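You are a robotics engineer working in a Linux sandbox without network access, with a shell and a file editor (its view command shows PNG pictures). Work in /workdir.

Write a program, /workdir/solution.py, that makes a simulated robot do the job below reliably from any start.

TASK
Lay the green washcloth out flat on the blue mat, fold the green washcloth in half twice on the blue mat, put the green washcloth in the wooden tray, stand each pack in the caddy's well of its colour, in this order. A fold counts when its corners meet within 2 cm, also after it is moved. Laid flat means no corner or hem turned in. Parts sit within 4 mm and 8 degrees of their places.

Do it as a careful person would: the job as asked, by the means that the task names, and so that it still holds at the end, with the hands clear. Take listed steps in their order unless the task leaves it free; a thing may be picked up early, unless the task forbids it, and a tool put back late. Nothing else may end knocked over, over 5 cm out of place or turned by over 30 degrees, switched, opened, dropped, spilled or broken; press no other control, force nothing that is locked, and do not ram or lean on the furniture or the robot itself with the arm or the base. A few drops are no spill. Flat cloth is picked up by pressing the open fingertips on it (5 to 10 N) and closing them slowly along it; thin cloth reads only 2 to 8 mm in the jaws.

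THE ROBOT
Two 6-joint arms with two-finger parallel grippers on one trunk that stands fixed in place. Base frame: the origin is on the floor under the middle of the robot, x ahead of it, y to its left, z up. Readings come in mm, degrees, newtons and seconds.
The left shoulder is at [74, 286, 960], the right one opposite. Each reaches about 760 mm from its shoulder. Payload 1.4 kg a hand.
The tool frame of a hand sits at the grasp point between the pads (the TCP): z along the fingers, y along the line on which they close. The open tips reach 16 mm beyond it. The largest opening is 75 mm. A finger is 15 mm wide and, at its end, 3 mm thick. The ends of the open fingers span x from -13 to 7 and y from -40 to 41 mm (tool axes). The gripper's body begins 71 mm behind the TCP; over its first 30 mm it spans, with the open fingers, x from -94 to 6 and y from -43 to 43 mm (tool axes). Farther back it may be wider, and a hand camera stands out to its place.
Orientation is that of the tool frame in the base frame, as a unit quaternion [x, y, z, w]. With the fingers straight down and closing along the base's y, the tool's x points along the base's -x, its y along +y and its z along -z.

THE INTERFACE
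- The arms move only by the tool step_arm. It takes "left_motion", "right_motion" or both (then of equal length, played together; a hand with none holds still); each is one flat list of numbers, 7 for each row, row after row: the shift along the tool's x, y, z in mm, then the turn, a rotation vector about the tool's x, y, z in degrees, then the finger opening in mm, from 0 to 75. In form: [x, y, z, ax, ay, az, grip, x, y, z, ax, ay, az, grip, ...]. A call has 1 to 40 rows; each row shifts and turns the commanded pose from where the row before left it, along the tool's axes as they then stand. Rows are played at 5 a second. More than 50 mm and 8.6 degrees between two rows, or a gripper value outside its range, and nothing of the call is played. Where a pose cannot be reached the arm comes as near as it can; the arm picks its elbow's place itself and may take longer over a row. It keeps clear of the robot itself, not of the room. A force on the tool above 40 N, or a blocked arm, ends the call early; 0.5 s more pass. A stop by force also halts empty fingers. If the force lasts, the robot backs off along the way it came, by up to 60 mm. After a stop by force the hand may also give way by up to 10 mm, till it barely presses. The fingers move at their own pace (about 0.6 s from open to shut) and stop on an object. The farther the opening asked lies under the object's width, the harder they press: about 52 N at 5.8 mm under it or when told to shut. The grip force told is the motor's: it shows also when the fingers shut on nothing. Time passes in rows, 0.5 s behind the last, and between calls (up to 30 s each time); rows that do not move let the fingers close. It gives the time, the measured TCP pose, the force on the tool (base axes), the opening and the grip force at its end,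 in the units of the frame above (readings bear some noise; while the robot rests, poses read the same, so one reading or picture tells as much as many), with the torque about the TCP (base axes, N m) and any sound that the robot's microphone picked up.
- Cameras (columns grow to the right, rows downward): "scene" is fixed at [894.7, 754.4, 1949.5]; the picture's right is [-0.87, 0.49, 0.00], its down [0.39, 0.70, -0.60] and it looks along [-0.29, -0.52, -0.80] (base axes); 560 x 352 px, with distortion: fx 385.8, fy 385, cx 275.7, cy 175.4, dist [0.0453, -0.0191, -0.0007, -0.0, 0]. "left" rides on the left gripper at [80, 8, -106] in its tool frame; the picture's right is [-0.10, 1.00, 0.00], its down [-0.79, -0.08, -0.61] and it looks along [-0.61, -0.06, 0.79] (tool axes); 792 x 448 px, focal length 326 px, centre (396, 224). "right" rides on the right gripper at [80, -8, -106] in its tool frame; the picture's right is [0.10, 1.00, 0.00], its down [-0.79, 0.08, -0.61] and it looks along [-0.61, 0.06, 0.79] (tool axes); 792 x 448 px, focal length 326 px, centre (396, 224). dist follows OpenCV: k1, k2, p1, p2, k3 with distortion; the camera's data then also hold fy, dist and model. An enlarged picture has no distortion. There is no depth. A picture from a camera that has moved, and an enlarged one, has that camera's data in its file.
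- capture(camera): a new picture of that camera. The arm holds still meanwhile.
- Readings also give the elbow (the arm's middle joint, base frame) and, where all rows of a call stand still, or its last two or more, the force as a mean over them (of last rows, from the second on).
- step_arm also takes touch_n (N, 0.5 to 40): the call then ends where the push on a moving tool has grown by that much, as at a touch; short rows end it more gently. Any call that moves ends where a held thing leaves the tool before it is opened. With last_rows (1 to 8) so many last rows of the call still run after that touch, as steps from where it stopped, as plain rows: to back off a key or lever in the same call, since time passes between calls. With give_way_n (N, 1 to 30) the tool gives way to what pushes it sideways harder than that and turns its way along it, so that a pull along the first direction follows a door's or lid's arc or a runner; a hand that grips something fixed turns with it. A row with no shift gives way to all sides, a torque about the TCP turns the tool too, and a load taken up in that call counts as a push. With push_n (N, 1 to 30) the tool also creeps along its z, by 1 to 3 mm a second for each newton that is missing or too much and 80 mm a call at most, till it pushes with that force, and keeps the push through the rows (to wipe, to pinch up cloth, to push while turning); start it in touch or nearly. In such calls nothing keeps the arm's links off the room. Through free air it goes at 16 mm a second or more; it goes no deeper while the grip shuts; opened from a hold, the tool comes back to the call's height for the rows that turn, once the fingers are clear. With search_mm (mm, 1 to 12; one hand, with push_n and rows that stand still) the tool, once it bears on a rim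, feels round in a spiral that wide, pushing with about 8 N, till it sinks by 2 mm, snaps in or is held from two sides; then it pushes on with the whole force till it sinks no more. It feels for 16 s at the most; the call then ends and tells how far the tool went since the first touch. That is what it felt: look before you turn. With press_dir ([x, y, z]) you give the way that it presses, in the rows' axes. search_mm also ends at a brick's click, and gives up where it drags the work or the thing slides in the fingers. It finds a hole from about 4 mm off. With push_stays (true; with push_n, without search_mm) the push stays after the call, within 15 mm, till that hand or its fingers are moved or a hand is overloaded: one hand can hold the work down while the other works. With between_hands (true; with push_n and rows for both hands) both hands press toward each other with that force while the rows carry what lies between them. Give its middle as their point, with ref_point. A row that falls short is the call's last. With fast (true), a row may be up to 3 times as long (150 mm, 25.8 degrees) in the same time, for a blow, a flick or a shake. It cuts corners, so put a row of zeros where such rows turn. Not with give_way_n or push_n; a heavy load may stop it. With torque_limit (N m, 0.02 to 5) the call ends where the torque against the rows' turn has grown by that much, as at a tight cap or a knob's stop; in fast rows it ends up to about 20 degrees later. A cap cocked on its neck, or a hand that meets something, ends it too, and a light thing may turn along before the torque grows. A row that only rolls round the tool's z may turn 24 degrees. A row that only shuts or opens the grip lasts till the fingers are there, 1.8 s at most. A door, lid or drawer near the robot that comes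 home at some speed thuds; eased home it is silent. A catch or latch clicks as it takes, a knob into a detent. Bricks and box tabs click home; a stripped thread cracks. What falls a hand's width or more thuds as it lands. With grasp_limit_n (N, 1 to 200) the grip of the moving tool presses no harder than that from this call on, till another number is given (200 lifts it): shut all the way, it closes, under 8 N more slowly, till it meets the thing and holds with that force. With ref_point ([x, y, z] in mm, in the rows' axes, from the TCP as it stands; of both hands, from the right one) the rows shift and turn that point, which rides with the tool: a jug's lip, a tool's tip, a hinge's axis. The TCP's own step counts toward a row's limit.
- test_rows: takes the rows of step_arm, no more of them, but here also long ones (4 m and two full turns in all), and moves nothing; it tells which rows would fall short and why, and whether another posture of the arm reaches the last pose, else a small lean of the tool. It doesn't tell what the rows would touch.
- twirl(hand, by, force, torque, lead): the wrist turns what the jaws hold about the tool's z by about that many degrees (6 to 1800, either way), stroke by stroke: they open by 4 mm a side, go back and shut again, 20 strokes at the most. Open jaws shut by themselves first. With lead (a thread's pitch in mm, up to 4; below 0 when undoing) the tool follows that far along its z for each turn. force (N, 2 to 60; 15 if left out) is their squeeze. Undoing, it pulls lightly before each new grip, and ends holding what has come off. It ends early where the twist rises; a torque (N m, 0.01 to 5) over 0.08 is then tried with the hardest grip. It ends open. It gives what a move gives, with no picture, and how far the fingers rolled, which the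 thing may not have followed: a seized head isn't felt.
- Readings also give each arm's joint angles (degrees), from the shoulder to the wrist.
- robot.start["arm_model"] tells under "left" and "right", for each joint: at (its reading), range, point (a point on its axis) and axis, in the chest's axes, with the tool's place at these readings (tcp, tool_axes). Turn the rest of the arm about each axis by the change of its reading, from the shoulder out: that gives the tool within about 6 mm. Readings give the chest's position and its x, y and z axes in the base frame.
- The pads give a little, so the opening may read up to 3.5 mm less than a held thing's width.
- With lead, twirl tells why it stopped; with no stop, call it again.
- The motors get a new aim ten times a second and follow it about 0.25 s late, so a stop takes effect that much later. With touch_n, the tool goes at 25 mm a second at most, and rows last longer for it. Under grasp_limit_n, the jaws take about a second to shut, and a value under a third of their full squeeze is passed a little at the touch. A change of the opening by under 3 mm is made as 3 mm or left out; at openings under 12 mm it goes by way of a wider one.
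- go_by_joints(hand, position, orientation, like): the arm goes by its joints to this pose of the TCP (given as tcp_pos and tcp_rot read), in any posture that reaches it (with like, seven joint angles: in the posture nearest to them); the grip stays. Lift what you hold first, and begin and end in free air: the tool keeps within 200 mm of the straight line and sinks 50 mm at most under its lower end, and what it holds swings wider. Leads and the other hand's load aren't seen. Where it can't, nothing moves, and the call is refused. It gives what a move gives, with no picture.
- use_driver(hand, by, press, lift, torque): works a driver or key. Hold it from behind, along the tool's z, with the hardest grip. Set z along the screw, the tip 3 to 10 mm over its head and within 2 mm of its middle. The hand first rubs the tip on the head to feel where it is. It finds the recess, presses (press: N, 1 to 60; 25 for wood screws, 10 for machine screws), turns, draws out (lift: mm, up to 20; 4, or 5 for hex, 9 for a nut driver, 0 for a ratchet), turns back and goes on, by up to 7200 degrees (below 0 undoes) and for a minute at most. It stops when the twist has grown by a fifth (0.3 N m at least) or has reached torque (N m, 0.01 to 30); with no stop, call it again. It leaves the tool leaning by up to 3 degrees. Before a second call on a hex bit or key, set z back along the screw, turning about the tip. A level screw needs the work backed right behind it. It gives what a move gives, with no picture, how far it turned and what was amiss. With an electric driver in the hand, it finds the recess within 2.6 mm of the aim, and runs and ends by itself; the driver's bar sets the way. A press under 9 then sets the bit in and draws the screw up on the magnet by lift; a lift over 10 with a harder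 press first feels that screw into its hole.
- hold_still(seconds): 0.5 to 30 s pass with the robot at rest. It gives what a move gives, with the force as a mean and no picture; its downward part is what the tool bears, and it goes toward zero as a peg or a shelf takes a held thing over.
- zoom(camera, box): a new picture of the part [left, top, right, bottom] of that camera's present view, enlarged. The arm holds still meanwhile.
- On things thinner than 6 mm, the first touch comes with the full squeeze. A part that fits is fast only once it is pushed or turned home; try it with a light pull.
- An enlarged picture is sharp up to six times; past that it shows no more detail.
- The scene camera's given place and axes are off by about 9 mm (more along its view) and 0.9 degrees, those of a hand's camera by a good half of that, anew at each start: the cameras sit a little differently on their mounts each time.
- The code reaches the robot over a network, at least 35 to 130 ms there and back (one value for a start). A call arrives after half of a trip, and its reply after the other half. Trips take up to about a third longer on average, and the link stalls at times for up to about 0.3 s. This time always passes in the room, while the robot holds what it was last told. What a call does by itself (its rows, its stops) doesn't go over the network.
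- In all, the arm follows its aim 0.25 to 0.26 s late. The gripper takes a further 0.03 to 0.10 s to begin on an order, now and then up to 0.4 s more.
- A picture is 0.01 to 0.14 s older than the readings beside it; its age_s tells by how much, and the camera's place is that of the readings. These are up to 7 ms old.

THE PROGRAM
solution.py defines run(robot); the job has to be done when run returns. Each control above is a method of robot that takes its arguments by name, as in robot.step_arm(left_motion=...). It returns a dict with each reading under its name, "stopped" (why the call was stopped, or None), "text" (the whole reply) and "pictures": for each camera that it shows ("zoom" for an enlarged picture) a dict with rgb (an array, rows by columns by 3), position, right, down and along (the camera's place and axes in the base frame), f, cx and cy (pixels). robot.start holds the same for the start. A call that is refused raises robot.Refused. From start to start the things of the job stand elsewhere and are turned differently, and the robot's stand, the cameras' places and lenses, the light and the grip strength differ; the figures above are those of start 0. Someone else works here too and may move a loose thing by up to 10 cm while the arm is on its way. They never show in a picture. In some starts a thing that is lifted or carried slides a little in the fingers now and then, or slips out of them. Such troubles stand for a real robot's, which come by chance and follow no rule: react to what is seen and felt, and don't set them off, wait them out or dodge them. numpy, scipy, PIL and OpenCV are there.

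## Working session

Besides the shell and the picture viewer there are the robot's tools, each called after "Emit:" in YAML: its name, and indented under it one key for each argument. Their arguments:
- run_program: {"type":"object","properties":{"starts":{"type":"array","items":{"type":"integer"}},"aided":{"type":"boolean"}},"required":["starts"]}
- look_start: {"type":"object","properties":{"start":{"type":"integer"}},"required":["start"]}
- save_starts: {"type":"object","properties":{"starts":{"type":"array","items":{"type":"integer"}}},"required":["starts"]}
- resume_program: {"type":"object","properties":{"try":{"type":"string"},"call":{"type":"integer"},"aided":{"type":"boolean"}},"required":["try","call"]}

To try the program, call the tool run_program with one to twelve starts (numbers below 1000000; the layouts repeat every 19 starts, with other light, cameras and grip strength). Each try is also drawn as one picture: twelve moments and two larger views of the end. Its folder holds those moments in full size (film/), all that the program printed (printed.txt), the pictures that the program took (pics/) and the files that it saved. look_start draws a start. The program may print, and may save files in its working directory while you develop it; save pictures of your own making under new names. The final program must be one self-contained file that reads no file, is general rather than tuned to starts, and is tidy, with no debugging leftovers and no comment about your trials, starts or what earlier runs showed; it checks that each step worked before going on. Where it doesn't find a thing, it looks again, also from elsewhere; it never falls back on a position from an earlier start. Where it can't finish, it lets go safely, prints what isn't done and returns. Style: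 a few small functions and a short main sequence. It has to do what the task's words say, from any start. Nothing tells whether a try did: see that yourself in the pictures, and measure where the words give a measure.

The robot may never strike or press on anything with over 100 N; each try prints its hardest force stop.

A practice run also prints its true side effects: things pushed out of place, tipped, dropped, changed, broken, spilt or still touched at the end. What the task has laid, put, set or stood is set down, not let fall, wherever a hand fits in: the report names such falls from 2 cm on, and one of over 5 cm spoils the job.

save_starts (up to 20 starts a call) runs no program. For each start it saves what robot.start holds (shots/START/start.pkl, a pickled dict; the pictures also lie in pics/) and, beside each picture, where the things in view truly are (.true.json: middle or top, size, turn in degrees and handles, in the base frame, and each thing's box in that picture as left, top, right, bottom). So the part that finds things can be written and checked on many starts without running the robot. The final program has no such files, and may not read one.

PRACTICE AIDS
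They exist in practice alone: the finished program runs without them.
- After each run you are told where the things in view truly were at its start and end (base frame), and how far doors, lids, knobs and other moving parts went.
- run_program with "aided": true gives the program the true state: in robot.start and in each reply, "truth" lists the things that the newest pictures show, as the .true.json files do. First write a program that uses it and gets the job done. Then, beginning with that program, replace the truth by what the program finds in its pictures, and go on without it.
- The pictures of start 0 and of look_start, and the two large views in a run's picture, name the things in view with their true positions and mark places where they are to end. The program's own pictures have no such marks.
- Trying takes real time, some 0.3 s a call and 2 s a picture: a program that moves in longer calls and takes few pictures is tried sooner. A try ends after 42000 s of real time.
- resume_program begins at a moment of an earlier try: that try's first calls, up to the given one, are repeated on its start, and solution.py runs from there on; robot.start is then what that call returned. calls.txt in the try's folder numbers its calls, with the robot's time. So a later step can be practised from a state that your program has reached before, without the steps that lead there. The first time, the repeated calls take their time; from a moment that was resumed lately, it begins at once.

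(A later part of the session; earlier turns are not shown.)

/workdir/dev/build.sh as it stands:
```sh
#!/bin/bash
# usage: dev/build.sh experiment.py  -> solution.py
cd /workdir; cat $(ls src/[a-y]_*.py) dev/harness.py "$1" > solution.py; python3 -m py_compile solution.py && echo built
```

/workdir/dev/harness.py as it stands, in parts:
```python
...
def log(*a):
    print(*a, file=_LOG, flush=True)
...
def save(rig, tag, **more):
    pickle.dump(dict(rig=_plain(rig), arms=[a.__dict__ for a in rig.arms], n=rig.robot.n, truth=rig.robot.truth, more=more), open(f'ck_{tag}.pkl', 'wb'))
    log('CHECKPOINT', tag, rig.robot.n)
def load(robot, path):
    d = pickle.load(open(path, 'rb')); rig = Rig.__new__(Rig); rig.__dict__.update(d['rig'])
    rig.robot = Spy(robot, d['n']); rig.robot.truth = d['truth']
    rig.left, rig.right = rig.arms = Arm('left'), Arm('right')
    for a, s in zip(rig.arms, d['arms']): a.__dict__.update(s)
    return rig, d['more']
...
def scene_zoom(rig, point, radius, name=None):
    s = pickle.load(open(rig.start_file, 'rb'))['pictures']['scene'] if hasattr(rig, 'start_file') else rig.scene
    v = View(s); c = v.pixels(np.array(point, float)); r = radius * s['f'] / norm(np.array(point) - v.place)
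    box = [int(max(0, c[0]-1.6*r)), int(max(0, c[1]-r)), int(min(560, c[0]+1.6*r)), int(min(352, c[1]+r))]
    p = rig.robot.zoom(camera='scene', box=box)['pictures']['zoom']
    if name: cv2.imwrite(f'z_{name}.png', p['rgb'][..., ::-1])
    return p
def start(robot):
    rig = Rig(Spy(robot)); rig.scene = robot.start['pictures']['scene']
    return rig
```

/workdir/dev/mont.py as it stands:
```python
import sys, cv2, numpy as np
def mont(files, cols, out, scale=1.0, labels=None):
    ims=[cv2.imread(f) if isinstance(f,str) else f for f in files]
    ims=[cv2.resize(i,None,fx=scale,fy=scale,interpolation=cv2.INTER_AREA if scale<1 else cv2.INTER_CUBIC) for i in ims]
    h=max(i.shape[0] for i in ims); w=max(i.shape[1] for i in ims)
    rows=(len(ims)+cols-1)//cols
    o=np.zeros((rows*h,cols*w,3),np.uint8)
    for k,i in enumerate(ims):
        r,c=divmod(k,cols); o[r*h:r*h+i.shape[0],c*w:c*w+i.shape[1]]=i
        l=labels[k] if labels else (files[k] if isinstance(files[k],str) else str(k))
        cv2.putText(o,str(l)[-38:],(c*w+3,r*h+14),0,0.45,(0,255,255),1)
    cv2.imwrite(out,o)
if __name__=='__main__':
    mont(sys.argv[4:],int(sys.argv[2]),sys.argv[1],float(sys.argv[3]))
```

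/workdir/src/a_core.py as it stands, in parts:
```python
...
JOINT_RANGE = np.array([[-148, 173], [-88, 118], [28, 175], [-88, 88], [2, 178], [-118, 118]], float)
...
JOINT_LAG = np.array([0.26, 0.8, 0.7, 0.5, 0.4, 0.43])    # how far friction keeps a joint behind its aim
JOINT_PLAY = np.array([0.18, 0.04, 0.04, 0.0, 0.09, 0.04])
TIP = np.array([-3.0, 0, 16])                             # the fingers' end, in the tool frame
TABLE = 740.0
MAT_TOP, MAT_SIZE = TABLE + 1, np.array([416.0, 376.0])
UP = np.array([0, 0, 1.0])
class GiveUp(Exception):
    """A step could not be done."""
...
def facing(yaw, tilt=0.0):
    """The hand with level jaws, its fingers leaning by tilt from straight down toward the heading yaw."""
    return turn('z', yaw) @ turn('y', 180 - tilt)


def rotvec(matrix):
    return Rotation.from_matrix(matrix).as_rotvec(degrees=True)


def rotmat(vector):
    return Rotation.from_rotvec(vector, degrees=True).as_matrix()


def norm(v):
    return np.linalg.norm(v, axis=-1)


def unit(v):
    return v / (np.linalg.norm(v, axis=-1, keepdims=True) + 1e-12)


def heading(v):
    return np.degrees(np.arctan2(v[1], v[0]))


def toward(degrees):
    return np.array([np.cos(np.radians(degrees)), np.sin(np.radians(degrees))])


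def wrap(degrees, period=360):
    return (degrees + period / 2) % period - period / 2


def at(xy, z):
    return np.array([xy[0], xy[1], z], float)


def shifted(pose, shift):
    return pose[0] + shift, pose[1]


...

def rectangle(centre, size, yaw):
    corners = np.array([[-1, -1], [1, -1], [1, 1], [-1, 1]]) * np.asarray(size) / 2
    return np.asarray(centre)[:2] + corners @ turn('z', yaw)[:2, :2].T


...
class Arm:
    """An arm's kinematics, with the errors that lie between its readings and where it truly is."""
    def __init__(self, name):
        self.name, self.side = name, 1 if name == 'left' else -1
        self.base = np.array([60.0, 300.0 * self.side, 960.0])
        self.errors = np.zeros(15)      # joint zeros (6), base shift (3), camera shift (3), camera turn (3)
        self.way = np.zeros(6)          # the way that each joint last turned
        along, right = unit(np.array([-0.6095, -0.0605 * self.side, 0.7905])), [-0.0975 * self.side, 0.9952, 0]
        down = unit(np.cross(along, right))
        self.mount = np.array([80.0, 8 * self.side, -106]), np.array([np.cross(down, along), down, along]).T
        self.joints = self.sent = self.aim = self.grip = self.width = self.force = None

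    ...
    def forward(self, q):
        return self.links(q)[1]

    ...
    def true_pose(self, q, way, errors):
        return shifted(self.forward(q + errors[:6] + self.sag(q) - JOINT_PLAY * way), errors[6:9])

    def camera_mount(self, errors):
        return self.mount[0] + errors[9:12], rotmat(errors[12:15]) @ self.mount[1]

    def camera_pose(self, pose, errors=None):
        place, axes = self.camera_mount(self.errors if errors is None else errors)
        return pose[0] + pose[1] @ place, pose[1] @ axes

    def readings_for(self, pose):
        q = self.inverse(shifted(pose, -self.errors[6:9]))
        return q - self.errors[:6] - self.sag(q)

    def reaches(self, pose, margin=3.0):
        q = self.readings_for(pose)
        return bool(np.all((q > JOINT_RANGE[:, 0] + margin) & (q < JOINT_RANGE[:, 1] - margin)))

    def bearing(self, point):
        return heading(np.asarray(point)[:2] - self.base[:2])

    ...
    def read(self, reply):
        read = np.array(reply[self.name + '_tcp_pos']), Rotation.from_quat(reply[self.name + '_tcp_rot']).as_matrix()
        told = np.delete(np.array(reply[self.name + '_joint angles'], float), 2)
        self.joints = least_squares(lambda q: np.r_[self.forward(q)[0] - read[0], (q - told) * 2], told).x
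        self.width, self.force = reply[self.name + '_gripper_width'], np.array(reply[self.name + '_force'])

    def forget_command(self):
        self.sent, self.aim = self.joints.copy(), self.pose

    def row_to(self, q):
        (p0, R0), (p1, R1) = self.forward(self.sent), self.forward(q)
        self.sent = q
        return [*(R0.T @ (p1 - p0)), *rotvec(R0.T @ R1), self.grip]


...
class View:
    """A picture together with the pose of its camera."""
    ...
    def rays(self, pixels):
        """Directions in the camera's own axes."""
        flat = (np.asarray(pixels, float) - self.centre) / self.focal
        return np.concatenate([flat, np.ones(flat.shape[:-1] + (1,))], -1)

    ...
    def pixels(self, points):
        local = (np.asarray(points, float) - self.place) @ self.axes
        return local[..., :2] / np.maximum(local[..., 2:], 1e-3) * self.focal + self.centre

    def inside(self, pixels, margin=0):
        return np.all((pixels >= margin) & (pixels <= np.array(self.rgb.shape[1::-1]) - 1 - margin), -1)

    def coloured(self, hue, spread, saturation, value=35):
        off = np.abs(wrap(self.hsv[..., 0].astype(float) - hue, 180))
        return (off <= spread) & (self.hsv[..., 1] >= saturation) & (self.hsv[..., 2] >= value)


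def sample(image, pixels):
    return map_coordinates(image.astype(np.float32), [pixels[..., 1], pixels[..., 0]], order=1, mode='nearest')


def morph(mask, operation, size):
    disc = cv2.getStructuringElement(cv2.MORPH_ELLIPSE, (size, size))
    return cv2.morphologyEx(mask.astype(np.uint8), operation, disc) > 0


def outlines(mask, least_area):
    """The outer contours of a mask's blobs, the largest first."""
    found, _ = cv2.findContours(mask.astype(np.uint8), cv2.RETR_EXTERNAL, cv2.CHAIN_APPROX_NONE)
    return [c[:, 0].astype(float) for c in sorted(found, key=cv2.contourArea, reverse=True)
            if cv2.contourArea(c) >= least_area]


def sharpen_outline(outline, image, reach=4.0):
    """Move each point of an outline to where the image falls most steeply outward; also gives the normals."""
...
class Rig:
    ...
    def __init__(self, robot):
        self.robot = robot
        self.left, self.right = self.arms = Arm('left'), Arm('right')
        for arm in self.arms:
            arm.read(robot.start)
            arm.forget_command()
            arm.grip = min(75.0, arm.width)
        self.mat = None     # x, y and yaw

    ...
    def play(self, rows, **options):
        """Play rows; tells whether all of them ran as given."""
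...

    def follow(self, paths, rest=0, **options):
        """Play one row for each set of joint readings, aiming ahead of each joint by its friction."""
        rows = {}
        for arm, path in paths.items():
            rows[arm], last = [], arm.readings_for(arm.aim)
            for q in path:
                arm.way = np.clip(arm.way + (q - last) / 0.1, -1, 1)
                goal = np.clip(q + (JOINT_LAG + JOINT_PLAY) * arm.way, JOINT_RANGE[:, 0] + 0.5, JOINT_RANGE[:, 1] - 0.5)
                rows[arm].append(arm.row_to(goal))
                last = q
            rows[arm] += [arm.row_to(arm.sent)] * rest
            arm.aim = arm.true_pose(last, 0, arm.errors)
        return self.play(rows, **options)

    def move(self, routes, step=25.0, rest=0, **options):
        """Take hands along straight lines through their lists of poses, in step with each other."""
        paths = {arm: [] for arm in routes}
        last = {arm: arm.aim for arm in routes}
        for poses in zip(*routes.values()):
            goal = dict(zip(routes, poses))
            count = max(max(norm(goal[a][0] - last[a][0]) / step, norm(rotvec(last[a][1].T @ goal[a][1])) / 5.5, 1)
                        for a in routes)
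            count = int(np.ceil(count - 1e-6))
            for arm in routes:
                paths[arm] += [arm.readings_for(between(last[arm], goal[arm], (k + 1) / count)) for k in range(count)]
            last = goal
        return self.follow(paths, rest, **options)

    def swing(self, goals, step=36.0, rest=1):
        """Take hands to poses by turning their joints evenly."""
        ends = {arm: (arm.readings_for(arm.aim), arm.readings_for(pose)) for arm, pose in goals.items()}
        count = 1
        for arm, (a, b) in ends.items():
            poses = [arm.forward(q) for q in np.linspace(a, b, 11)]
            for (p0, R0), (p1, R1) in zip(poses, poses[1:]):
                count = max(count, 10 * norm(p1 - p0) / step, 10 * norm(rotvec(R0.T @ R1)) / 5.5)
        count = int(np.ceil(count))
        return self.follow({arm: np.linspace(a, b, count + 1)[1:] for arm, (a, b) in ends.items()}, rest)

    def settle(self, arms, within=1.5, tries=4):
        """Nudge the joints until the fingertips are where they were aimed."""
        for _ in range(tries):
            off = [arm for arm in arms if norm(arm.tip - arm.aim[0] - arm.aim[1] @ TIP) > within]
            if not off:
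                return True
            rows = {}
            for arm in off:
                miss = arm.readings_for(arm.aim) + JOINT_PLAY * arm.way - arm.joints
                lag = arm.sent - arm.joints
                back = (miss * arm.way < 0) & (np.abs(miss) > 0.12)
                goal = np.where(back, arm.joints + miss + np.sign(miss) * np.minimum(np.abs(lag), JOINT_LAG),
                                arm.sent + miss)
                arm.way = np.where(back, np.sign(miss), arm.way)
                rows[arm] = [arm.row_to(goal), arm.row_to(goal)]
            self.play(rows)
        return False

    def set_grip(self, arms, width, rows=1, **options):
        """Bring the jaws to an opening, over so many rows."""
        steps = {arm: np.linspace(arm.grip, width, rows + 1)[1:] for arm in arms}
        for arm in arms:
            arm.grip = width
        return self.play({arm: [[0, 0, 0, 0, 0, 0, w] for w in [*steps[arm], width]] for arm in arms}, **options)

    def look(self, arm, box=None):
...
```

View /workdir/dev/m1.png

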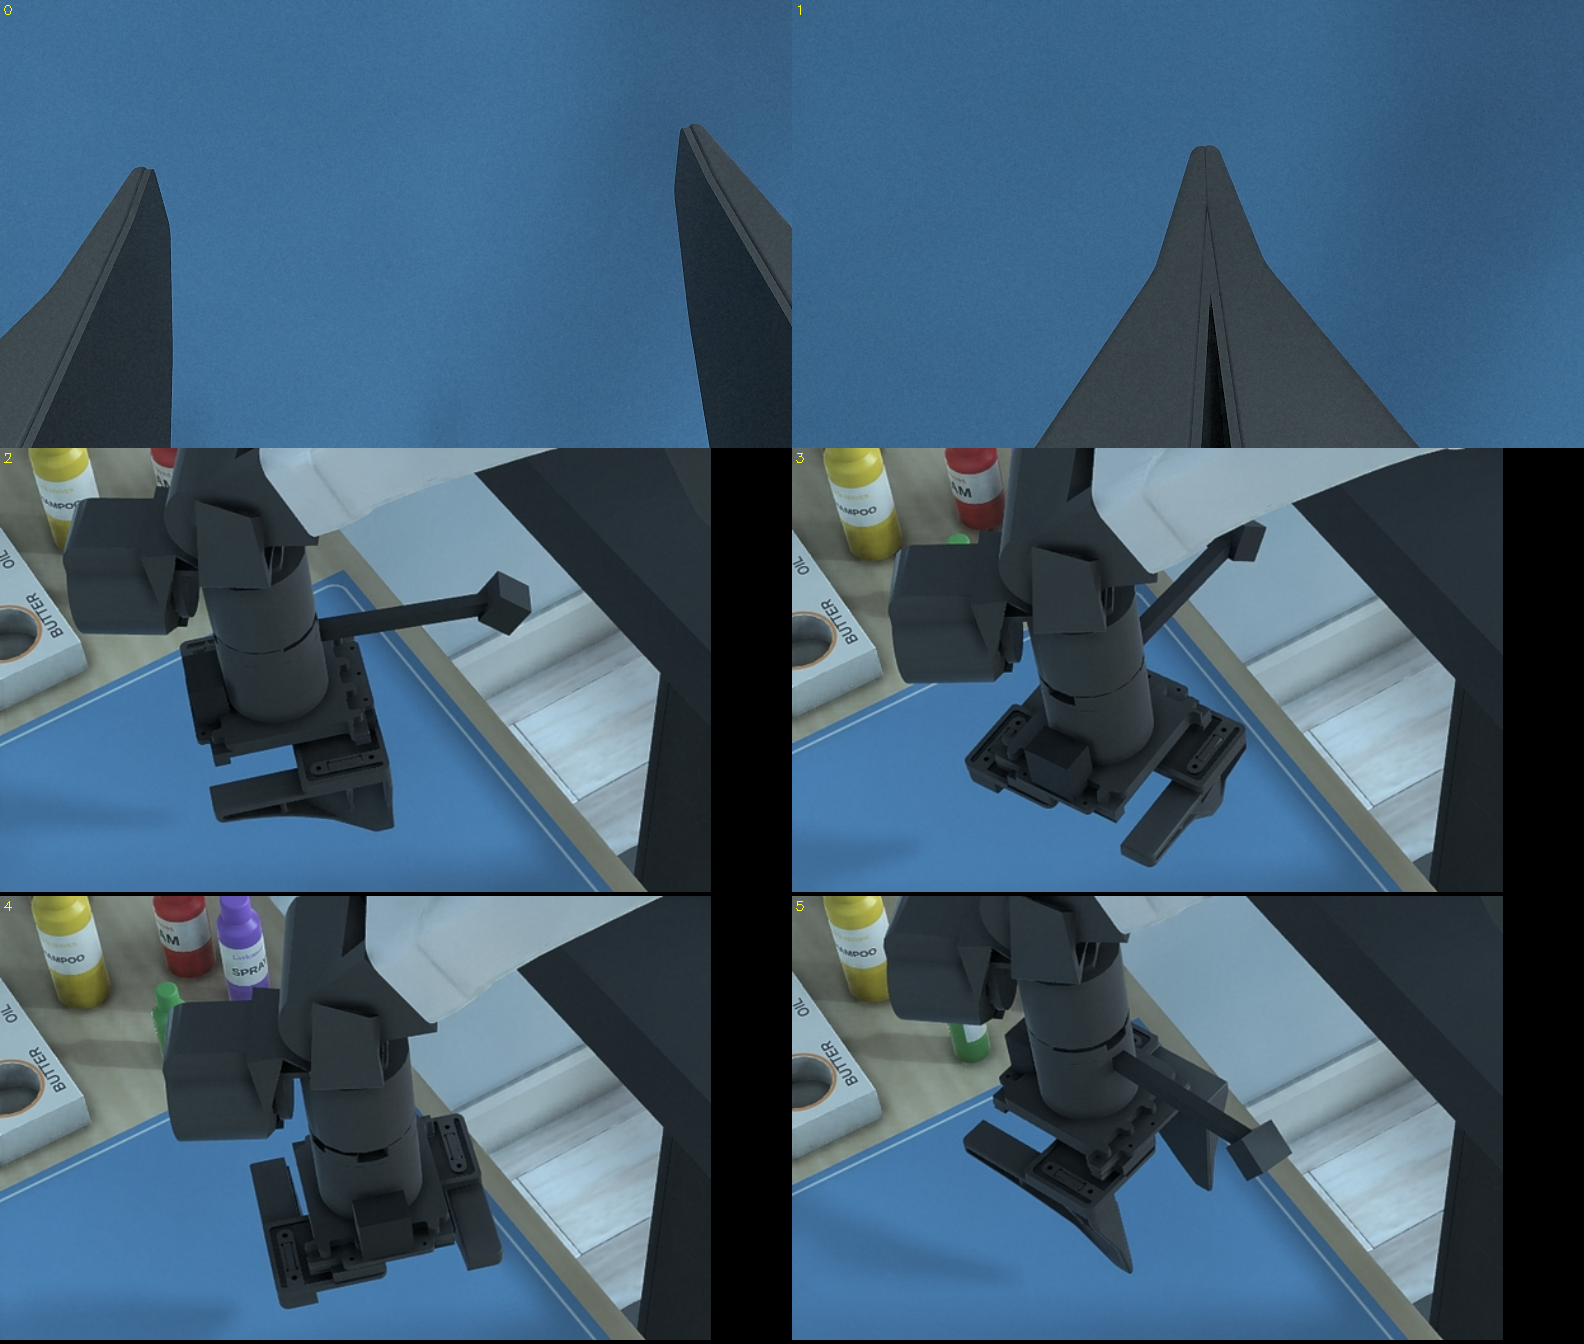

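```bash
cd /workdir; grep -h "stopped in row\|out of reach" runs/005_start16/log.txt | cut -c100-600; cat > dev/tipstat.py <<'E'
exec(open('src/a_core.py').read())
import pickle
np.set_printoptions(suppress=True,linewidth=200,precision=2)
out=[]
for i in range(39):
    s=pickle.load(open(f'shots/{i}/start.pkl','rb'))
    for n in ('left','right'):
        a=Arm(n); p=s['pictures'][n]; big=cv2.resize(p['rgb'][140:287,270:530],None,fx=3,fy=3,interpolation=cv2.INTER_CUBIC)
        v=View(dict(p,rgb=big,f=p['f']*3,cx=(p['cx']-270)*3,cy=(p['cy']-140)*3),a.mount)
        g=cv2.GaussianBlur(big,(0,0),2).astype(float).max(2); tips=[]
        for sg in (-1,1):
            u=v.pixels(np.array([1,sg*38.7,16.])).astype(int)
            x0,y0=max(0,u[0]-70),max(0,u[1]-80); w=g[y0:u[1]+90,x0:u[0]+70]
            bg=np.median(w[:20]); fg=np.percentile(w[-15:],15)
            if w[:40].std()>0.08*bg or bg<1.6*fg: break
            m=(w<(bg+fg*1.2)/2); nl,lab=cv2.connectedComponents(m.astype(np.uint8)); k=np.bincount(lab[-1][lab[-1]>0]).argmax()
            ys,xs=np.nonzero(lab==k); t=ys.min()
            if t<10: break
            tips.append([xs[ys<=t+3].mean()+x0,t-0.5+y0])
        if len(tips)<2: continue
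        r=v.rays(np.array(tips))@v.axes.T
        A=np.c_[r[1],-r[0]]; d=np.linalg.lstsq(A,[0,77.4,0],rcond=None)[0]
        out.append(np.r_[v.place+(r[1]*d[0]+r[0]*d[1])/2,a.side])
out=np.array(out); print(len(out),out[:,:3].mean(0),np.median(out[:,:3],0),out[:,:3].std(0))
for sd in (1,-1): print(out[out[:,3]==sd].mean(0))
E
python3 dev/tipstat.py
```

```text
d in row 11 (left hand): the force on the tool changed by as much as was asked; the commanded pose now lies on the row's line, as far along as the tool got
ach, approached as far as the arm can: row 3 (row 3: the arm can't take that pose from this posture; short by 41.0 mm and 0.0 degrees)
23 [ 7.46 -0.06 11.89] [ 6.51 -0.12 11.85] [3.87 2.92 6.12]
[ 7.29  0.72 11.86  1.  ]
[ 8.29 -3.76 12.01 -1.  ]
```

```bash
cd /workdir
python3 - <<'E'
s=open('src/a_core.py').read()
s=s.replace("""            rows[arm] += [arm.row_to(arm.sent)] * rest
            arm.aim""","""            rows[arm] += [arm.row_to(q) for q in [arm.sent, last + JOINT_PLAY * arm.way, last + JOINT_PLAY * arm.way][:rest]]
            arm.aim""")
s=s.replace("""    def swing(self, goals, step=36.0, rest=1):
        \"\"\"Take hands to poses by turning their joints evenly.\"\"\"
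""","""    def swing(self, goals, step=36.0, rest=2):
        \"\"\"Take hands to poses by turning their joints evenly.\"\"\"
        for arm in goals:
            self.renew_command(arm)
""")
s=s.replace("""    def settle(self, arms""","""    def renew_command(self, arm):
        \"\"\"After a stop the robot's own commanded pose is unknown: set it anew.\"\"\"
        if arm.stopped:
            p, R = arm.forward(arm.sent)
            try:
                arm.read(self.robot.go_by_joints(hand=arm.name, position=p.tolist(),
                                                 orientation=Rotation.from_matrix(R).as_quat().tolist()))
                arm.stopped = False
            except self.robot.Refused:
                pass

    def settle(self, arms""")
s=s.replace("""                    arm.forget_command()
                return False""","""                    arm.forget_command()
                    arm.stopped = True
                return False""")
s=s.replace("""        self.joints = self.sent = self.aim""","""        self.stopped = False
        self.joints = self.sent = self.aim""")
s=s.replace("""                miss = arm.readings_for(arm.aim) + JOINT_PLAY * arm.way - arm.joints
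                lag = arm.sent - arm.joints
                back = (miss * arm.way < 0) & (np.abs(miss) > 0.12)
                goal = np.where(back, arm.joints + miss + np.sign(miss) * np.minimum(np.abs(lag), JOINT_LAG),
                                arm.sent + miss)
                arm.way = np.where(back, np.sign(miss), arm.way)
                rows[arm] = [arm.row_to(goal), arm.row_to(goal)]
""","""                miss = arm.readings_for(arm.aim) + JOINT_PLAY * arm.way - arm.joints
                push = np.clip(miss / 0.15, -1, 1) ** 3
                arm.way = np.where(np.abs(push) > 0.5, np.sign(miss), arm.way)
                goal = arm.readings_for(arm.aim) + JOINT_PLAY * arm.way
                rows[arm] = [arm.row_to(q) for q in [goal + 0.9 * JOINT_LAG * push] * 2 + [goal]]
""")
open('src/a_core.py','w').write(s)
E
cat > src/b_calib.py <<'E'
# ---------------------------------------------------------------- calibration on the mat

TIP_CORNER = np.array([6.5, 1.2, 14.0])     # the fingertip's corner that the camera sees; y is from the pad
ERROR_SPREAD = np.array([0.4, 0.4, 0.4, 3, 3, 3, 10, 7, 8, 4, 4, 5, 0.5, 0.5, 0.5])


def is_mat(view):
    return view.coloured(105, 8, 112, 45)


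def is_wood(view):
    red, _, blue = cv2.split(cv2.GaussianBlur(view.rgb, (0, 0), 1.0).astype(float))
    return (red > 0.86 * blue) & (red > 55) & (view.hsv[..., 1] < 80)


def level_grid(low, high, step, z):
    xs, ys = np.arange(low[0], high[0], step), np.arange(low[1], high[1], step)
    return np.stack([*np.meshgrid(xs, ys, indexing='ij'), np.full((len(xs), len(ys)), z)], -1)


def seen_on(view, mask, points):
    pixels = view.pixels(points)
    return (sample(mask, pixels) > 0.5) & view.inside(pixels)


def rough_mat(views):
    """Where a rectangle of the mat's size covers most blue and least wood; None if too little blue shows."""
    grid = level_grid((0, -700), (1100, 700), 8.0, MAT_TOP)
    blue = sum(seen_on(v, is_mat(v), grid).astype(np.float32) for v in views)
    wood = sum(seen_on(v, is_wood(v), grid).astype(np.float32) for v in views)
    score = cv2.blur(blue - wood, tuple(int(n) for n in MAT_SIZE[::-1] / 8), borderType=cv2.BORDER_CONSTANT)
    best = np.unravel_index(score.argmax(), score.shape)
    return np.array([*grid[best][:2], 0.0]) if score[best] > 0.3 else None


def mat_corners(mat):
    return np.c_[rectangle(mat, MAT_SIZE, mat[2]), np.full(4, MAT_TOP)]


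def edge_gaps(rays, camera, corners):
    """The angle (as a tangent) by which each ray misses each side of a polygon."""
    normals = np.cross(corners - camera[0], np.roll(corners, -1, 0) - camera[0]) @ camera[1]
    return rays @ (normals / norm(normals[:, :2])[:, None]).T


def mat_edges(view, mat):
    """The mat's sides in a picture, each as (side, the rays through its two visible ends)."""
    smooth = cv2.GaussianBlur(view.rgb.astype(np.float32), (0, 0), 0.8)
    wood, found = is_wood(view), [np.zeros((0, 2))]
    for outline in outlines(morph(morph(is_mat(view), cv2.MORPH_CLOSE, 9), cv2.MORPH_OPEN, 5), 1500):
        points, normals = sharpen_outline(outline, smooth[..., 2] - smooth[..., 0])
        found.append(points[view.inside(points, 5) & (sample(wood, points + 4 * normals) > 0.5)][::3])
    rays, corners = view.rays(np.concatenate(found)), mat_corners(mat)
    if len(rays) < 40:
        return []

    def gaps(x):
        return edge_gaps(rays, (view.place + x[:3], rotmat(x[3:]) @ view.axes), corners) * view.focal[0]

    x = np.zeros(6)
    for scale in (20, 5, 1.5, 0.5):
        x = least_squares(lambda x: np.r_[np.abs(gaps(x)).min(1), x / [30, 30, 30, 6, 6, 6] * scale], x,
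                          loss='cauchy', f_scale=scale).x
    near = np.abs(gaps(x)) < 1.2
    if near.any(1).mean() < 0.7:
        return []
    edges = []
    for side in np.nonzero(near.sum(0) >= 15)[0]:
        points = rays[near[:, side]]
        along = np.linalg.svd(points - points.mean(0), full_matrices=False)[2][0]
        ends = np.percentile((points - points.mean(0)) @ along, [8, 92])
        edges.append((side, points.mean(0) + np.outer(ends, along)))
    return edges


def finger_corners(view):
    """The rays to both open fingertips, seen against the mat; None where the mat is not behind them."""
    smooth = cv2.GaussianBlur(view.rgb.astype(np.float32), (0, 0), 1.5)
    blueness = (smooth[..., 2] - smooth[..., 0]) / (smooth[..., 2] + smooth[..., 0] + 1)
    tips = []
    for part in np.array_split(np.arange(blueness.shape[1]), 2):
        behind = np.median(blueness[:, part][sample(is_mat(view), np.dstack(np.meshgrid(part, np.arange(len(smooth))))) > 0])
        dark = morph(blueness[:, part] < (behind + 0.1) / 2, cv2.MORPH_OPEN, 3)
        fingers = [c for c in outlines(dark, 3000) if c[:, 1].max() >= len(dark) - 2]
        if not fingers or fingers[0][:, 1].min() < 10:
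            return None
        top = fingers[0][fingers[0][:, 1] <= fingers[0][:, 1].min() + 3]
        tips.append([top[:, 0].mean() + part[0], top[:, 1].min() - 0.5])
    rays = view.rays(tips)
    return rays if 0.46 < rays[1, 0] - rays[0, 0] < 0.62 and abs(abs(rays[1, 1] - rays[0, 1]) - 0.04) < 0.02 else None


def parked(arm):
    return np.array([300.0, 380.0 * arm.side, 1000.0]), facing(0, 15)


def pose_to_see(arm, point, yaw, height, tilt=0.0, ahead=30.0):
    """A pose at a height, near the asked tilt, whose camera sees the point so far ahead of the fingers' line."""
    for lean in np.arange(tilt, 46, 5.0):
        R = facing(yaw, lean)
        lens = R @ arm.mount[0]
        back = (height + lens[2] - point[2]) * np.tan(np.radians(min(lean + ahead, 55)))
        p = at(point[:2] - toward(yaw) * back - lens[:2], height)
        p[0] += max(0, 215 - p[0] - lens[0], 250 - p[0])
        if arm.reaches((p, R), 5):
            return p, R
    return None


def fit_errors(rig):
    """Fit the mat's place and both arms' errors to all the edges and fingertips that were seen."""
    def misses(x):
        corners, out = mat_corners(x[:3]), [x[3:] / np.tile(ERROR_SPREAD, 2)]
        errors = dict(zip((arm.name for arm in rig.arms), x[3:].reshape(2, -1)))
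        for arm in rig.arms:
            e = errors[arm.name]
            for joints, way, edges in arm.sightings:
                camera = arm.camera_pose(arm.true_pose(joints, way, e), e)
                out += [edge_gaps(ends, camera, corners)[:, side] / 0.0018 for side, ends in edges]
            place, axes = arm.camera_mount(e)
            for width, rays in arm.fingers:
                tips = (np.array([TIP_CORNER * [1, s, 1] + [0, s * width / 2, 0] for s in (-1, 1)]) - place) @ axes
                out.append((tips / tips[:, 2:] - rays)[:, :2].ravel() / 0.0015)
        return np.concatenate(out)

    fit = least_squares(misses, np.r_[rig.mat, rig.left.errors, rig.right.errors], loss='soft_l1')
    rig.mat, rig.left.errors, rig.right.errors = fit.x[:3], fit.x[3:18], fit.x[18:]
    for arm in rig.arms:
        arm.aim = arm.true_pose(arm.sent, arm.way, arm.errors)
    return np.sqrt(np.mean(fit.fun ** 2))


def sight_mat(rig, arm):
    view = rig.look(arm)
    edges = mat_edges(view, rig.mat)
    if len(edges) >= 2:
        arm.sightings.append((view.joints, view.way, edges))
    return view


def find_mat(rig):
    views = [View(picture) for picture in rig.robot.start['pictures'].values()]
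    rig.swing({arm: parked(arm) for arm in rig.arms})
    for yaw in (45, 20, 70):
        rig.mat = rough_mat(views)
        if rig.mat is not None:
            return
        rig.swing({arm: (parked(arm)[0], facing(-yaw * arm.side, 15)) for arm in rig.arms})
        views += [rig.look(arm) for arm in rig.arms]
    raise GiveUp('the blue mat was not found')


def calibrate(rig):
    """Show the mat to each hand's camera from several postures, and learn where the hands truly are."""
    find_mat(rig)
    for arm in rig.arms:
        middle = at(rig.mat, MAT_TOP)
        rig.set_grip([arm], 0)
        for swing, height, tilt in ((-50, 960, 5), (-25, 900, -15), (0, 1000, 20), (30, 900, 15), (70, 950, 0), (20, 890, -10)):
            pose = pose_to_see(arm, middle, arm.bearing(middle) + swing * arm.side, height, tilt)
            if pose and rig.swing({arm: pose}):
                sight_mat(rig, arm)
        arm.grip = 75.0
        for height, yaw in ((830, -20), (800, 0), (800, -40)):
            rig.swing({arm: pose_to_see(arm, middle - [40, 0, 0], yaw * arm.side, height, -10, 33)})
            sight_mat(rig, arm)
            rays = finger_corners(rig.look(arm, (270, 140, 530, 287)))
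            if rays is not None:
                arm.fingers.append((arm.width, rays))
                break
        rig.move({arm: [shifted(arm.aim, UP * (900 - arm.aim[0][2]))]}, 40)
        rig.swing({arm: parked(arm)})
        if len(arm.sightings) < 3:
            raise GiveUp('the mat\'s edges were not seen')
        fit_errors(rig)


E
sed -i 's/^        self.stopped = False$/        self.sightings, self.fingers = [], []\n        self.stopped = False/' src/a_core.py
cat > dev/e2.py <<'E'
def run(robot):
    rig=start(robot); L,R=rig.arms; t=time.process_time()
    calibrate(rig)
    log('cpu',time.process_time()-t,'rms',fit_errors(rig),'mat',rig.mat,rig.robot.truth.get('blue mat'))
    for a in rig.arms: log('ERR',a.name,[len(s[2]) for s in a.sightings],len(a.fingers),np.round(a.errors,2).tolist())
    save(rig,'cal')
    for a in rig.arms:
        for d,yaw,tilt in (((-130,90),-20,0),((-130,-60),50,0),((-130,0),-70,0),((0,90),None,20),((0,90),None,35),((-130,90),-20,-20)):
            p=rig.mat[:2]+np.array(d)*[1,a.side]; Rm=facing(a.bearing(p) if yaw is None else yaw*a.side,tilt)
            P=lambda z:(at(p,z)-Rm@TIP,Rm)
            if not(a.reaches(P(800)) and a.reaches(P(730))): continue
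            rig.swing({a:P(800)}); rig.move({a:[P(755)]},rest=2); e0=a.tip-at(p,755); rig.settle([a],1.0); e1=a.tip-at(p,755)
            out=[]
            for z in (738,733,728):
                rig.move({a:[P(z)]},step=4,rest=1); out.append(f'{a.tip-at(p,741)} F{a.force[2]}')
            log('TOUCH',a.name,d,yaw,tilt,e0,e1,*out)
            rig.move({a:[P(800)]})
        rig.move({a:[shifted(a.aim,UP*60)]}); rig.swing({a:parked(a)})
E
dev/build.sh dev/e2.py
```

```text
built
```

Emit:
run_program:
  starts: [16,1]
  aided: true

```text
start 16: the program crashed; ended at 26 s after 23 calls; force stops 0; side effects: none; picture: runs/006_start16/film.png
truly, at the start (base frame, mm): green washcloth middle [380.0, 353.0, 755.0], its own corners [[462.0, 366.0, 768.0], [461.0, 292.0, 743.0], [399.0, 230.0, 744.0], [268.0, 425.0, 744.0]], 46% lying open; blue mat top [478.0, 0.0, 741.0], turned -90.0 degrees; towel basket top [656.0, 335.0, 745.0], turned -91.0 degrees; baby shampoo bottle middle [414.0, -330.0, 795.0], turned 126.0 degrees; hair rinse bottle middle [488.0, -473.0, 790.0], turned -93.0 degrees; curl spray can middle [316.0, -247.0, 792.0], turned 177.0 degrees; hair butter jar middle [385.0, -432.0, 767.0], turned 98.0 degrees; scalp oil bottle middle [385.0, -230.0, 775.0], turned -68.0 degrees; hair foam bottle middle [333.0, -312.0, 782.0], turned 85.0 degrees; white hair wash caddy middle [538.0, -310.0, 755.0], turned -90.0 degrees
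truly, at the end (base frame, mm): green washcloth middle [380.0, 353.0, 755.0], its own corners [[462.0, 366.0, 768.0], [461.0, 292.0, 743.0], [399.0, 230.0, 744.0], [268.0, 425.0, 744.0]], 46% lying open; blue mat top [478.0, 0.0, 741.0], turned -90.0 degrees; towel basket top [656.0, 335.0, 745.0], turned -91.0 degrees; baby shampoo bottle middle [414.0, -330.0, 795.0], turned 126.0 degrees; hair rinse bottle middle [488.0, -473.0, 790.0], turned -93.0 degrees; curl spray can middle [316.0, -247.0, 792.0], turned 177.0 degrees; hair butter jar middle [385.0, -432.0, 767.0], turned 98.0 degrees; scalp oil bottle middle [385.0, -230.0, 775.0], turned -68.0 degrees; hair foam bottle middle [333.0, -312.0, 782.0], turned 85.0 degrees; white hair wash caddy middle [538.0, -310.0, 755.0], turned -90.0 degrees; wooden tray middle [656.0, 335.0, 760.0], turned -91.0 degrees
Traceback (most recent call last):
  File "solution.py", line 594, in run
    calibrate(rig)
    ~~~~~~~~~^^^^^
  File "solution.py", line 538, in calibrate
    rig.swing({arm: parked(arm)})
    ~~~~~~~~~^^^^^^^^^^^^^^^^^^^^
  File "solution.py", line 321, in swing
    return self.follow({arm: np.linspace(a, b, count + 1)[1:] for arm, (a, b) in ends.items()}, rest)
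           ~~~~~~~~~~~^^^^^^^^^^^^^^^^^^^^^^^^^^^^^^^^^^^^^^^^^^^^^^^^^^^^^^^^^^^^^^^^^^^^^^^^^^^^^^^
  File "solution.py", line 294, in follow
    return self.play(rows, **options)
           ~~~~~~~~~^^^^^^^^^^^^^^^^^
  File "solution.py", line 270, in play
    self.reply = self.robot.step_arm(**motions, **options)
                 ~~~~~~~~~~~~~~~~~~~^^^^^^^^^^^^^^^^^^^^^^
  File "solution.py", line 560, in g
    s.n += 1; t = time.time(); rep = f(**k); s.note(rep)
                                     ~^^^^^
Refused: row 1 steps farther than a row can; nothing moved

start 1: the program ran to its end; ended at 220 s after 144 calls; force stops 0; side effects: none; picture: runs/006_start1/film.png
truly, at the start (base frame, mm): green washcloth middle [315.0, 285.0, 755.0], its own corners [[396.0, 279.0, 746.0], [376.0, 213.0, 746.0], [237.0, 152.0, 743.0], [226.0, 402.0, 743.0]], 51% lying open; blue mat top [428.0, -50.0, 741.0], turned -90.0 degrees; towel basket top [619.0, 265.0, 745.0], turned -101.0 degrees; baby shampoo bottle middle [342.0, -408.0, 795.0], turned 54.0 degrees; hair rinse bottle middle [486.0, -530.0, 790.0], turned -167.0 degrees; curl spray can middle [360.0, -256.0, 792.0], turned 46.0 degrees; hair butter jar middle [401.0, -521.0, 767.0], turned -141.0 degrees; scalp oil bottle middle [380.0, -339.0, 775.0], turned 165.0 degrees; hair foam bottle middle [241.0, -537.0, 782.0], turned -132.0 degrees; white hair wash caddy middle [488.0, -360.0, 755.0], turned -90.0 degrees; wooden tray middle [619.0, 265.0, 760.0], turned -101.0 degrees
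truly, at the end (base frame, mm): green washcloth middle [315.0, 285.0, 755.0], its own corners [[396.0, 279.0, 746.0], [376.0, 213.0, 746.0], [237.0, 152.0, 743.0], [226.0, 402.0, 743.0]], 51% lying open; blue mat top [428.0, -50.0, 741.0], turned -90.0 degrees; towel basket top [619.0, 265.0, 745.0], turned -101.0 degrees; baby shampoo bottle middle [342.0, -408.0, 795.0], turned 54.0 degrees; hair rinse bottle middle [486.0, -530.0, 790.0], turned -167.0 degrees; curl spray can middle [360.0, -256.0, 792.0], turned 46.0 degrees; hair butter jar middle [401.0, -521.0, 767.0], turned -141.0 degrees; scalp oil bottle middle [380.0, -339.0, 775.0], turned 165.0 degrees; hair foam bottle middle [241.0, -537.0, 782.0], turned -132.0 degrees; white hair wash caddy middle [488.0, -360.0, 755.0], turned -90.0 degrees; yellow toddler t-shirt middle [447.0, 592.0, 760.0], its own corners (two of the hem, then the upper outer ends) [[402.0, 613.0, 741.0], [434.0, 609.0, 742.0], [385.0, 622.0, 743.0], [477.0, 538.0, 741.0]], the middle of its top edge [454.0, 661.0, 742.0], 28% lying open; wooden tray middle [619.0, 265.0, 760.0], turned -101.0 degrees
```

```bash
cd /workdir; tail -7 runs/006_start16/log.txt | cut -c1-330; grep -v "^  #" runs/006_start1/log.txt | cut -c1-260; grep "short\|stopped" runs/006_start1/log.txt | cut -c1-330
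```

```text
  #16 t=21.3 rt=1.1 step_arm 6  l:[424.1, -5.5, 799.7] F[1.6, -1.7, -0.1] w74.8
  #17 t=21.3 rt=0.6 capture  {'camera': 'left'}
  #18 t=21.3 rt=0.4 zoom  {'camera': 'left', 'box': [270, 140, 530, 287]}
  #19 t=24.2 rt=1.5 step_arm 10  l:[423.5, 11.8, 801.4] F[1.8, -0.3, -0.3] w74.8
  #20 t=24.2 rt=0.4 capture  {'camera': 'left'}
  #21 t=24.2 rt=0.4 zoom  {'camera': 'left', 'box': [270, 140, 530, 287]}
  #22 t=25.8 rt=0.7 step_arm 3  l:[420.6, 15.1, 836.1] F[-0.7, 0.7, -0.8] w74.8
cpu 5.589542369 rms 1.200648148955208 mat [440.5 -45.5  -0.1] {'name': 'blue mat', 'top': [428.0, -50.0, 741.0], 'size': [376.0, 416.0], 'yaw': -90.0}
ERR left [4, 3, 4, 3, 4, 4] 1 [0.38, 0.97, -0.22, -4.39, 2.28, -2.02, -0.64, -0.26, 10.83, 6.21, 3.78, 5.92, 0.23, -0.23, 0.04]
ERR right [3, 4, 4, 3, 3, 3] 1 [0.35, 0.88, -1.14, -3.33, 0.62, 3.78, 0.64, 0.26, 6.0, -4.47, 4.54, 3.87, 0.24, -0.74, -0.44]
CHECKPOINT cal 33
TOUCH left (-130, 90) -20 0 [-2.5  1.6  0.6] [-1.5 -0.8  0. ] [-2.3  1.1  0.8] F4.8 [-2.4  1.1  0.5] F6.3 [-2.4  1.1  0.4] F10.6
TOUCH left (-130, -60) 50 0 [-1.6  1.8 -0.3] [-2.  -1.   0.6] [-1.8  1.9 -0.6] F4.2 [-2.   1.6 -0.6] F5.4 [-2.   1.6 -0.8] F8.2
TOUCH left (-130, 0) -70 0 [-2.9  2.6  1. ] [-1.2 -1.4  1. ] [-2.   1.4 -0. ] F4.5 [-2.1  1.3 -0.4] F5.5 [-2.   1.4 -0.6] F7.7
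TOUCH left (0, 90) None 20 [-4.2 -0.3  1.4] [-0.8  0.3  0.9] [-2.   2.2  3.1] F7.5 [-2.2  1.9  2.9] F9.4 [-2.2  2.   2.7] F11.4
TOUCH left (0, 90) None 35 [-1.7  0.9 -0.7] [-0.2 -0.3  0.3] [-1.5  2.3  6.9] F9.8 [-1.4  2.5  6.6] F15.4 [-1.5  2.4  6.3] F18.5
TOUCH left (-130, 90) -20 -20 [-2.   0.9  0.3] [-1.1  0.3  0.5] [ 1.  -2.6  1.3] F3.0 [ 0.9 -2.7  1.1] F3.9 [ 0.6 -3.   0.4] F5.3
TOUCH right (-130, 90) -20 0 [-1.8 -2.8 -0.4] [0.8 0.4 0.6] [-2.9 -0.5  0.2] F7.2 [-2.9 -0.5  0. ] F9.8 [-2.8 -0.5 -0.1] F14.5
TOUCH right (-130, -60) 50 0 [-2.1 -1.9  0.1] [ 0.4 -0.5  0.7] [-1.3 -1.4  0.4] F4.9 [-1.2 -1.4  0.3] F6.6 [-1.3 -1.3  0.1] F9.9
TOUCH right (-130, 0) -70 0 [-2.  -2.4 -1.5] [-1.2 -0.3 -1. ] [-1.  -0.8 -0.1] F5.2 [-1.  -0.8 -0.2] F8.0 [-1.  -0.8 -0.4] F10.9
TOUCH right (0, 90) None 20 [-2.8 -0.6 -0.5] [-0.6  0.4 -0.2] [-2.6 -1.4  2.3] F8.1 [-2.7 -1.1  2.1] F11.8 [-2.6 -1.4  2.1] F13.9
TOUCH right (0, 90) None 35 [-4.6 -1.5 -3.8] [-0.9 -0.4 -1.1] [-0.2 -0.6  5.3] F18.8 [-0.2 -0.5  5.1] F21.0 [-0.2 -0.8  5.1] F24.9
TOUCH right (-130, 90) -20 -20 [-1.4 -0.6  0.4] [ 0.2  0.6 -0.2] [-2.  -0.6  1.4] F4.9 [-2.  -0.5  1.4] F6.8 [-1.3 -0.2  0.8] F7.7
```

```bash
cd /workdir; python3 - <<'E'
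s=open('src/a_core.py').read()
a=s.index("    def follow(self"); b=s.index("    def move(self")
s=s[:a]+'''    def follow(self, paths, rest=0, **options):
        """Play one row for each set of joint readings, aiming ahead of each joint by its friction."""
        goals = {}
        for arm, path in paths.items():
            goals[arm], last = [], arm.readings_for(arm.aim)
            for q in map(within_range, path):
                arm.way = np.clip(arm.way + (q - last) / 0.1, -1, 1)
                goals[arm].append(within_range(q + (JOINT_LAG + JOINT_PLAY) * arm.way))
                last = q
            goals[arm] += ([goals[arm][-1]] + [within_range(last + JOINT_PLAY * arm.way)] * rest)[:rest]
            arm.aim = arm.true_pose(last, 0, arm.errors)
        rows = {arm: [] for arm in paths}
        for step in zip(*goals.values()):
            parts = max(rows_between(arm.forward(arm.sent), arm.forward(q), 46, 8) for arm, q in zip(goals, step))
            for arm, q in zip(goals, step):
                rows[arm] += [arm.row_to(q) for q in np.linspace(arm.sent, q, parts + (parts > 1) + 1)[1:]]
        return self.play(rows, **options)

'''+s[b:]
s=s.replace('''            count = max(max(norm(goal[a][0] - last[a][0]) / step, norm(rotvec(last[a][1].T @ goal[a][1])) / 5.5, 1)
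                        for a in routes)
            count = int(np.ceil(count - 1e-6))
''','''            count = max(rows_between(last[arm], goal[arm], step, 5.5) for arm in routes)
''')
s=s.replace('''def rectangle(centre''','''def rows_between(a, b, shift, angle):
    return int(np.ceil(max(norm(b[0] - a[0]) / shift, norm(rotvec(a[1].T @ b[1])) / angle, 1) - 1e-6))


def within_range(q):
    return np.clip(q, JOINT_RANGE[:, 0] + 0.5, JOINT_RANGE[:, 1] - 0.5)


def rectangle(centre''')
s=s.replace("TIP = np.array([-3.0, 0, 16]) ","TIP = np.array([0.0, 0, 16])  ")
open('src/a_core.py','w').write(s)
s=open('src/b_calib.py').read()
s=s.replace("        rig.move({arm: [shifted(arm.aim, UP * (900 - arm.aim[0][2]))]}, 40)\n","        rig.swing({arm: pose_to_see(arm, middle, -20 * arm.side, 930, 5)}, rest=0)\n")
open('src/b_calib.py','w').write(s)
E
ls runs/006_start16/pics | grep zoom | grep png; python3 dev/mont.py dev/m1.png 3 0.5 runs/006_start16/pics/*zoom.png
```

```text
017_zoom.png
021_zoom.png
024_zoom.png
```

View /workdir/dev/m1.png

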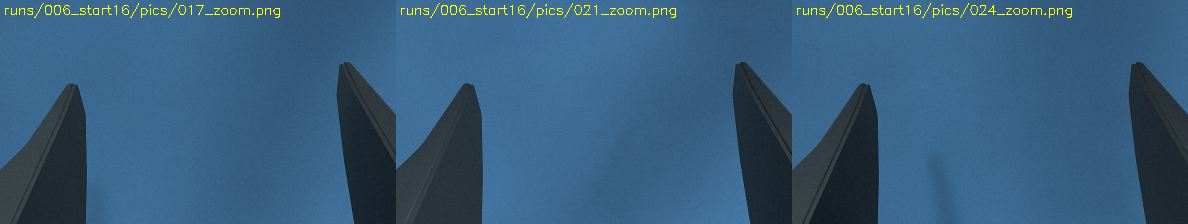

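```bash
cd /workdir; python3 - <<'E'
s=open('src/b_calib.py').read()
a=s.index("    blueness = (smooth"); b=s.index("        fingers = [c for")
s=s[:a]+'''    blueness, tips = smooth[..., 2] - smooth[..., 0], []
    for part in np.array_split(np.arange(blueness.shape[1]), 2):
        dark = morph(blueness[:, part] < 0.55 * np.median(blueness[:len(smooth) // 2, part]), cv2.MORPH_OPEN, 3)
'''+s[b:]
open('src/b_calib.py','w').write(s)
E
cat > dev/lib.py <<'E'
import json,glob,pickle,os,sys
exec(''.join(open(f).read() for f in sorted(glob.glob('/workdir/src/[a-y]_*.py'))))
sys.path.insert(0,'/workdir/dev')
from mont import mont
np.set_printoptions(suppress=True,linewidth=220,precision=1)
def pic(path):
    d=json.load(open(path[:-4]+'.json')); d['rgb']=cv2.imread(path)[...,::-1].copy(); return d
def undump(d,arms=None):
    v=View(dict(rgb=d['rgb'],f=d['focal'][0],cx=d['centre'][0]+.5,cy=d['centre'][1]+.5),(d['place'],d['axes']))
    v.joints,v.way,v.width=d['joints'],d['way'],d['width']; v.arm=arms[d['arm']] if arms else Arm(d['arm'] or 'left'); return v
E
python3 - <<'E'
exec(open('/workdir/dev/lib.py').read())
for f in sorted(glob.glob('/workdir/runs/006_start*/pics/*zoom.png')): print(f[-30:],np.round(finger_corners(View(pic(f))),4).tolist())
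E
cat > dev/exp_common.py <<'E'
def tip_pose(p, z, R):
    return at(p, z + 6.5 * abs(R[2, 0])) - R @ TIP, R
def tilt_for(a, p, zs, yaw, least=0):
    for t in range(least, 50, 2):
        if all(a.reaches(tip_pose(p, z, facing(yaw, t))) for z in zs): return facing(yaw, t)
def cloth_truth(rig, tag=''):
    rig.robot.capture(camera='scene'); t = rig.robot.truth['green washcloth']
    log('CLOTH', tag, t['own_corners'], t['lies_open'], t['top_z']); return np.array(t['own_corners'])
E
cat dev/exp_common.py >> dev/harness.py
cat > dev/e3.py <<'E'
def run(robot):
    rig=start(robot); L,R=rig.arms
    calibrate(rig); rig.off=rig.mat[:2]-np.array(rig.robot.start['truth'][1]['top'][:2]); log('mat',rig.mat,rig.off)
    for a in rig.arms: log('ERR',a.name,[len(s[2]) for s in a.sightings],len(a.fingers),np.round(a.errors,2).tolist())
    save(rig,'cal')
    C=cloth_truth(rig); c=C[3][:2]+rig.off; inward=unit(np.array(rig.robot.truth['green washcloth']['centre'][:2])-C[3][:2])
    p=c+inward*22; yaw=wrap(heading(inward),180); Rm=facing(yaw,0); log(p,yaw)
    L.grip=36; rig.swing({L:tip_pose(p,820,Rm)}); rig.move({L:[tip_pose(p,765,Rm)]},rest=2); rig.settle([L]); rig.look(L)
    rig.move({L:[tip_pose(p,733,Rm)]},step=6,rest=1); log(L.tip); rig.look(L)
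    rig.set_grip([L],0,rows=8); rig.look(L); log(L.tip)
    save(rig,'pinched')
    rig.move({L:[tip_pose(p,790,Rm)]},step=10); rig.look(L); scene_zoom(rig,at(p,800),150,'a'); cloth_truth(rig)
    q=rig.mat[:2]+[-60,130]
    rig.swing({L:tip_pose(p+[60,-60],950,facing(-30,25))},step=20);  scene_zoom(rig,L.tip-[0,0,100],200,'b'); cloth_truth(rig)
    rig.swing({L:tip_pose(q,1120,facing(-30,50))},step=20);  scene_zoom(rig,L.tip-[0,0,180],230,'c'); cloth_truth(rig); log(L.tip)
    rig.look(L)
    rig.swing({R:(at(q+[-60,-250],900),facing(75,35))}); rig.look(R)
    scene_zoom(rig,L.tip-[0,0,180],230,'d'); cloth_truth(rig)
    save(rig,'hang')
E
dev/build.sh dev/e3.py
```

```text
s/006_start1/pics/017_zoom.png [[-0.2942, -0.0302, 1.0], [0.2573, -0.0735, 1.0]]
s/006_start1/pics/036_zoom.png [[-0.3158, -0.165, 1.0], [0.2558, -0.1117, 1.0]]
/006_start16/pics/017_zoom.png [[-0.2413, -0.0896, 1.0], [0.3127, -0.1328, 1.0]]
/006_start16/pics/021_zoom.png [[-0.2408, -0.0896, 1.0], [0.3122, -0.1328, 1.0]]
/006_start16/pics/024_zoom.png [[-0.2413, -0.0896, 1.0], [0.3127, -0.1328, 1.0]]
built
```

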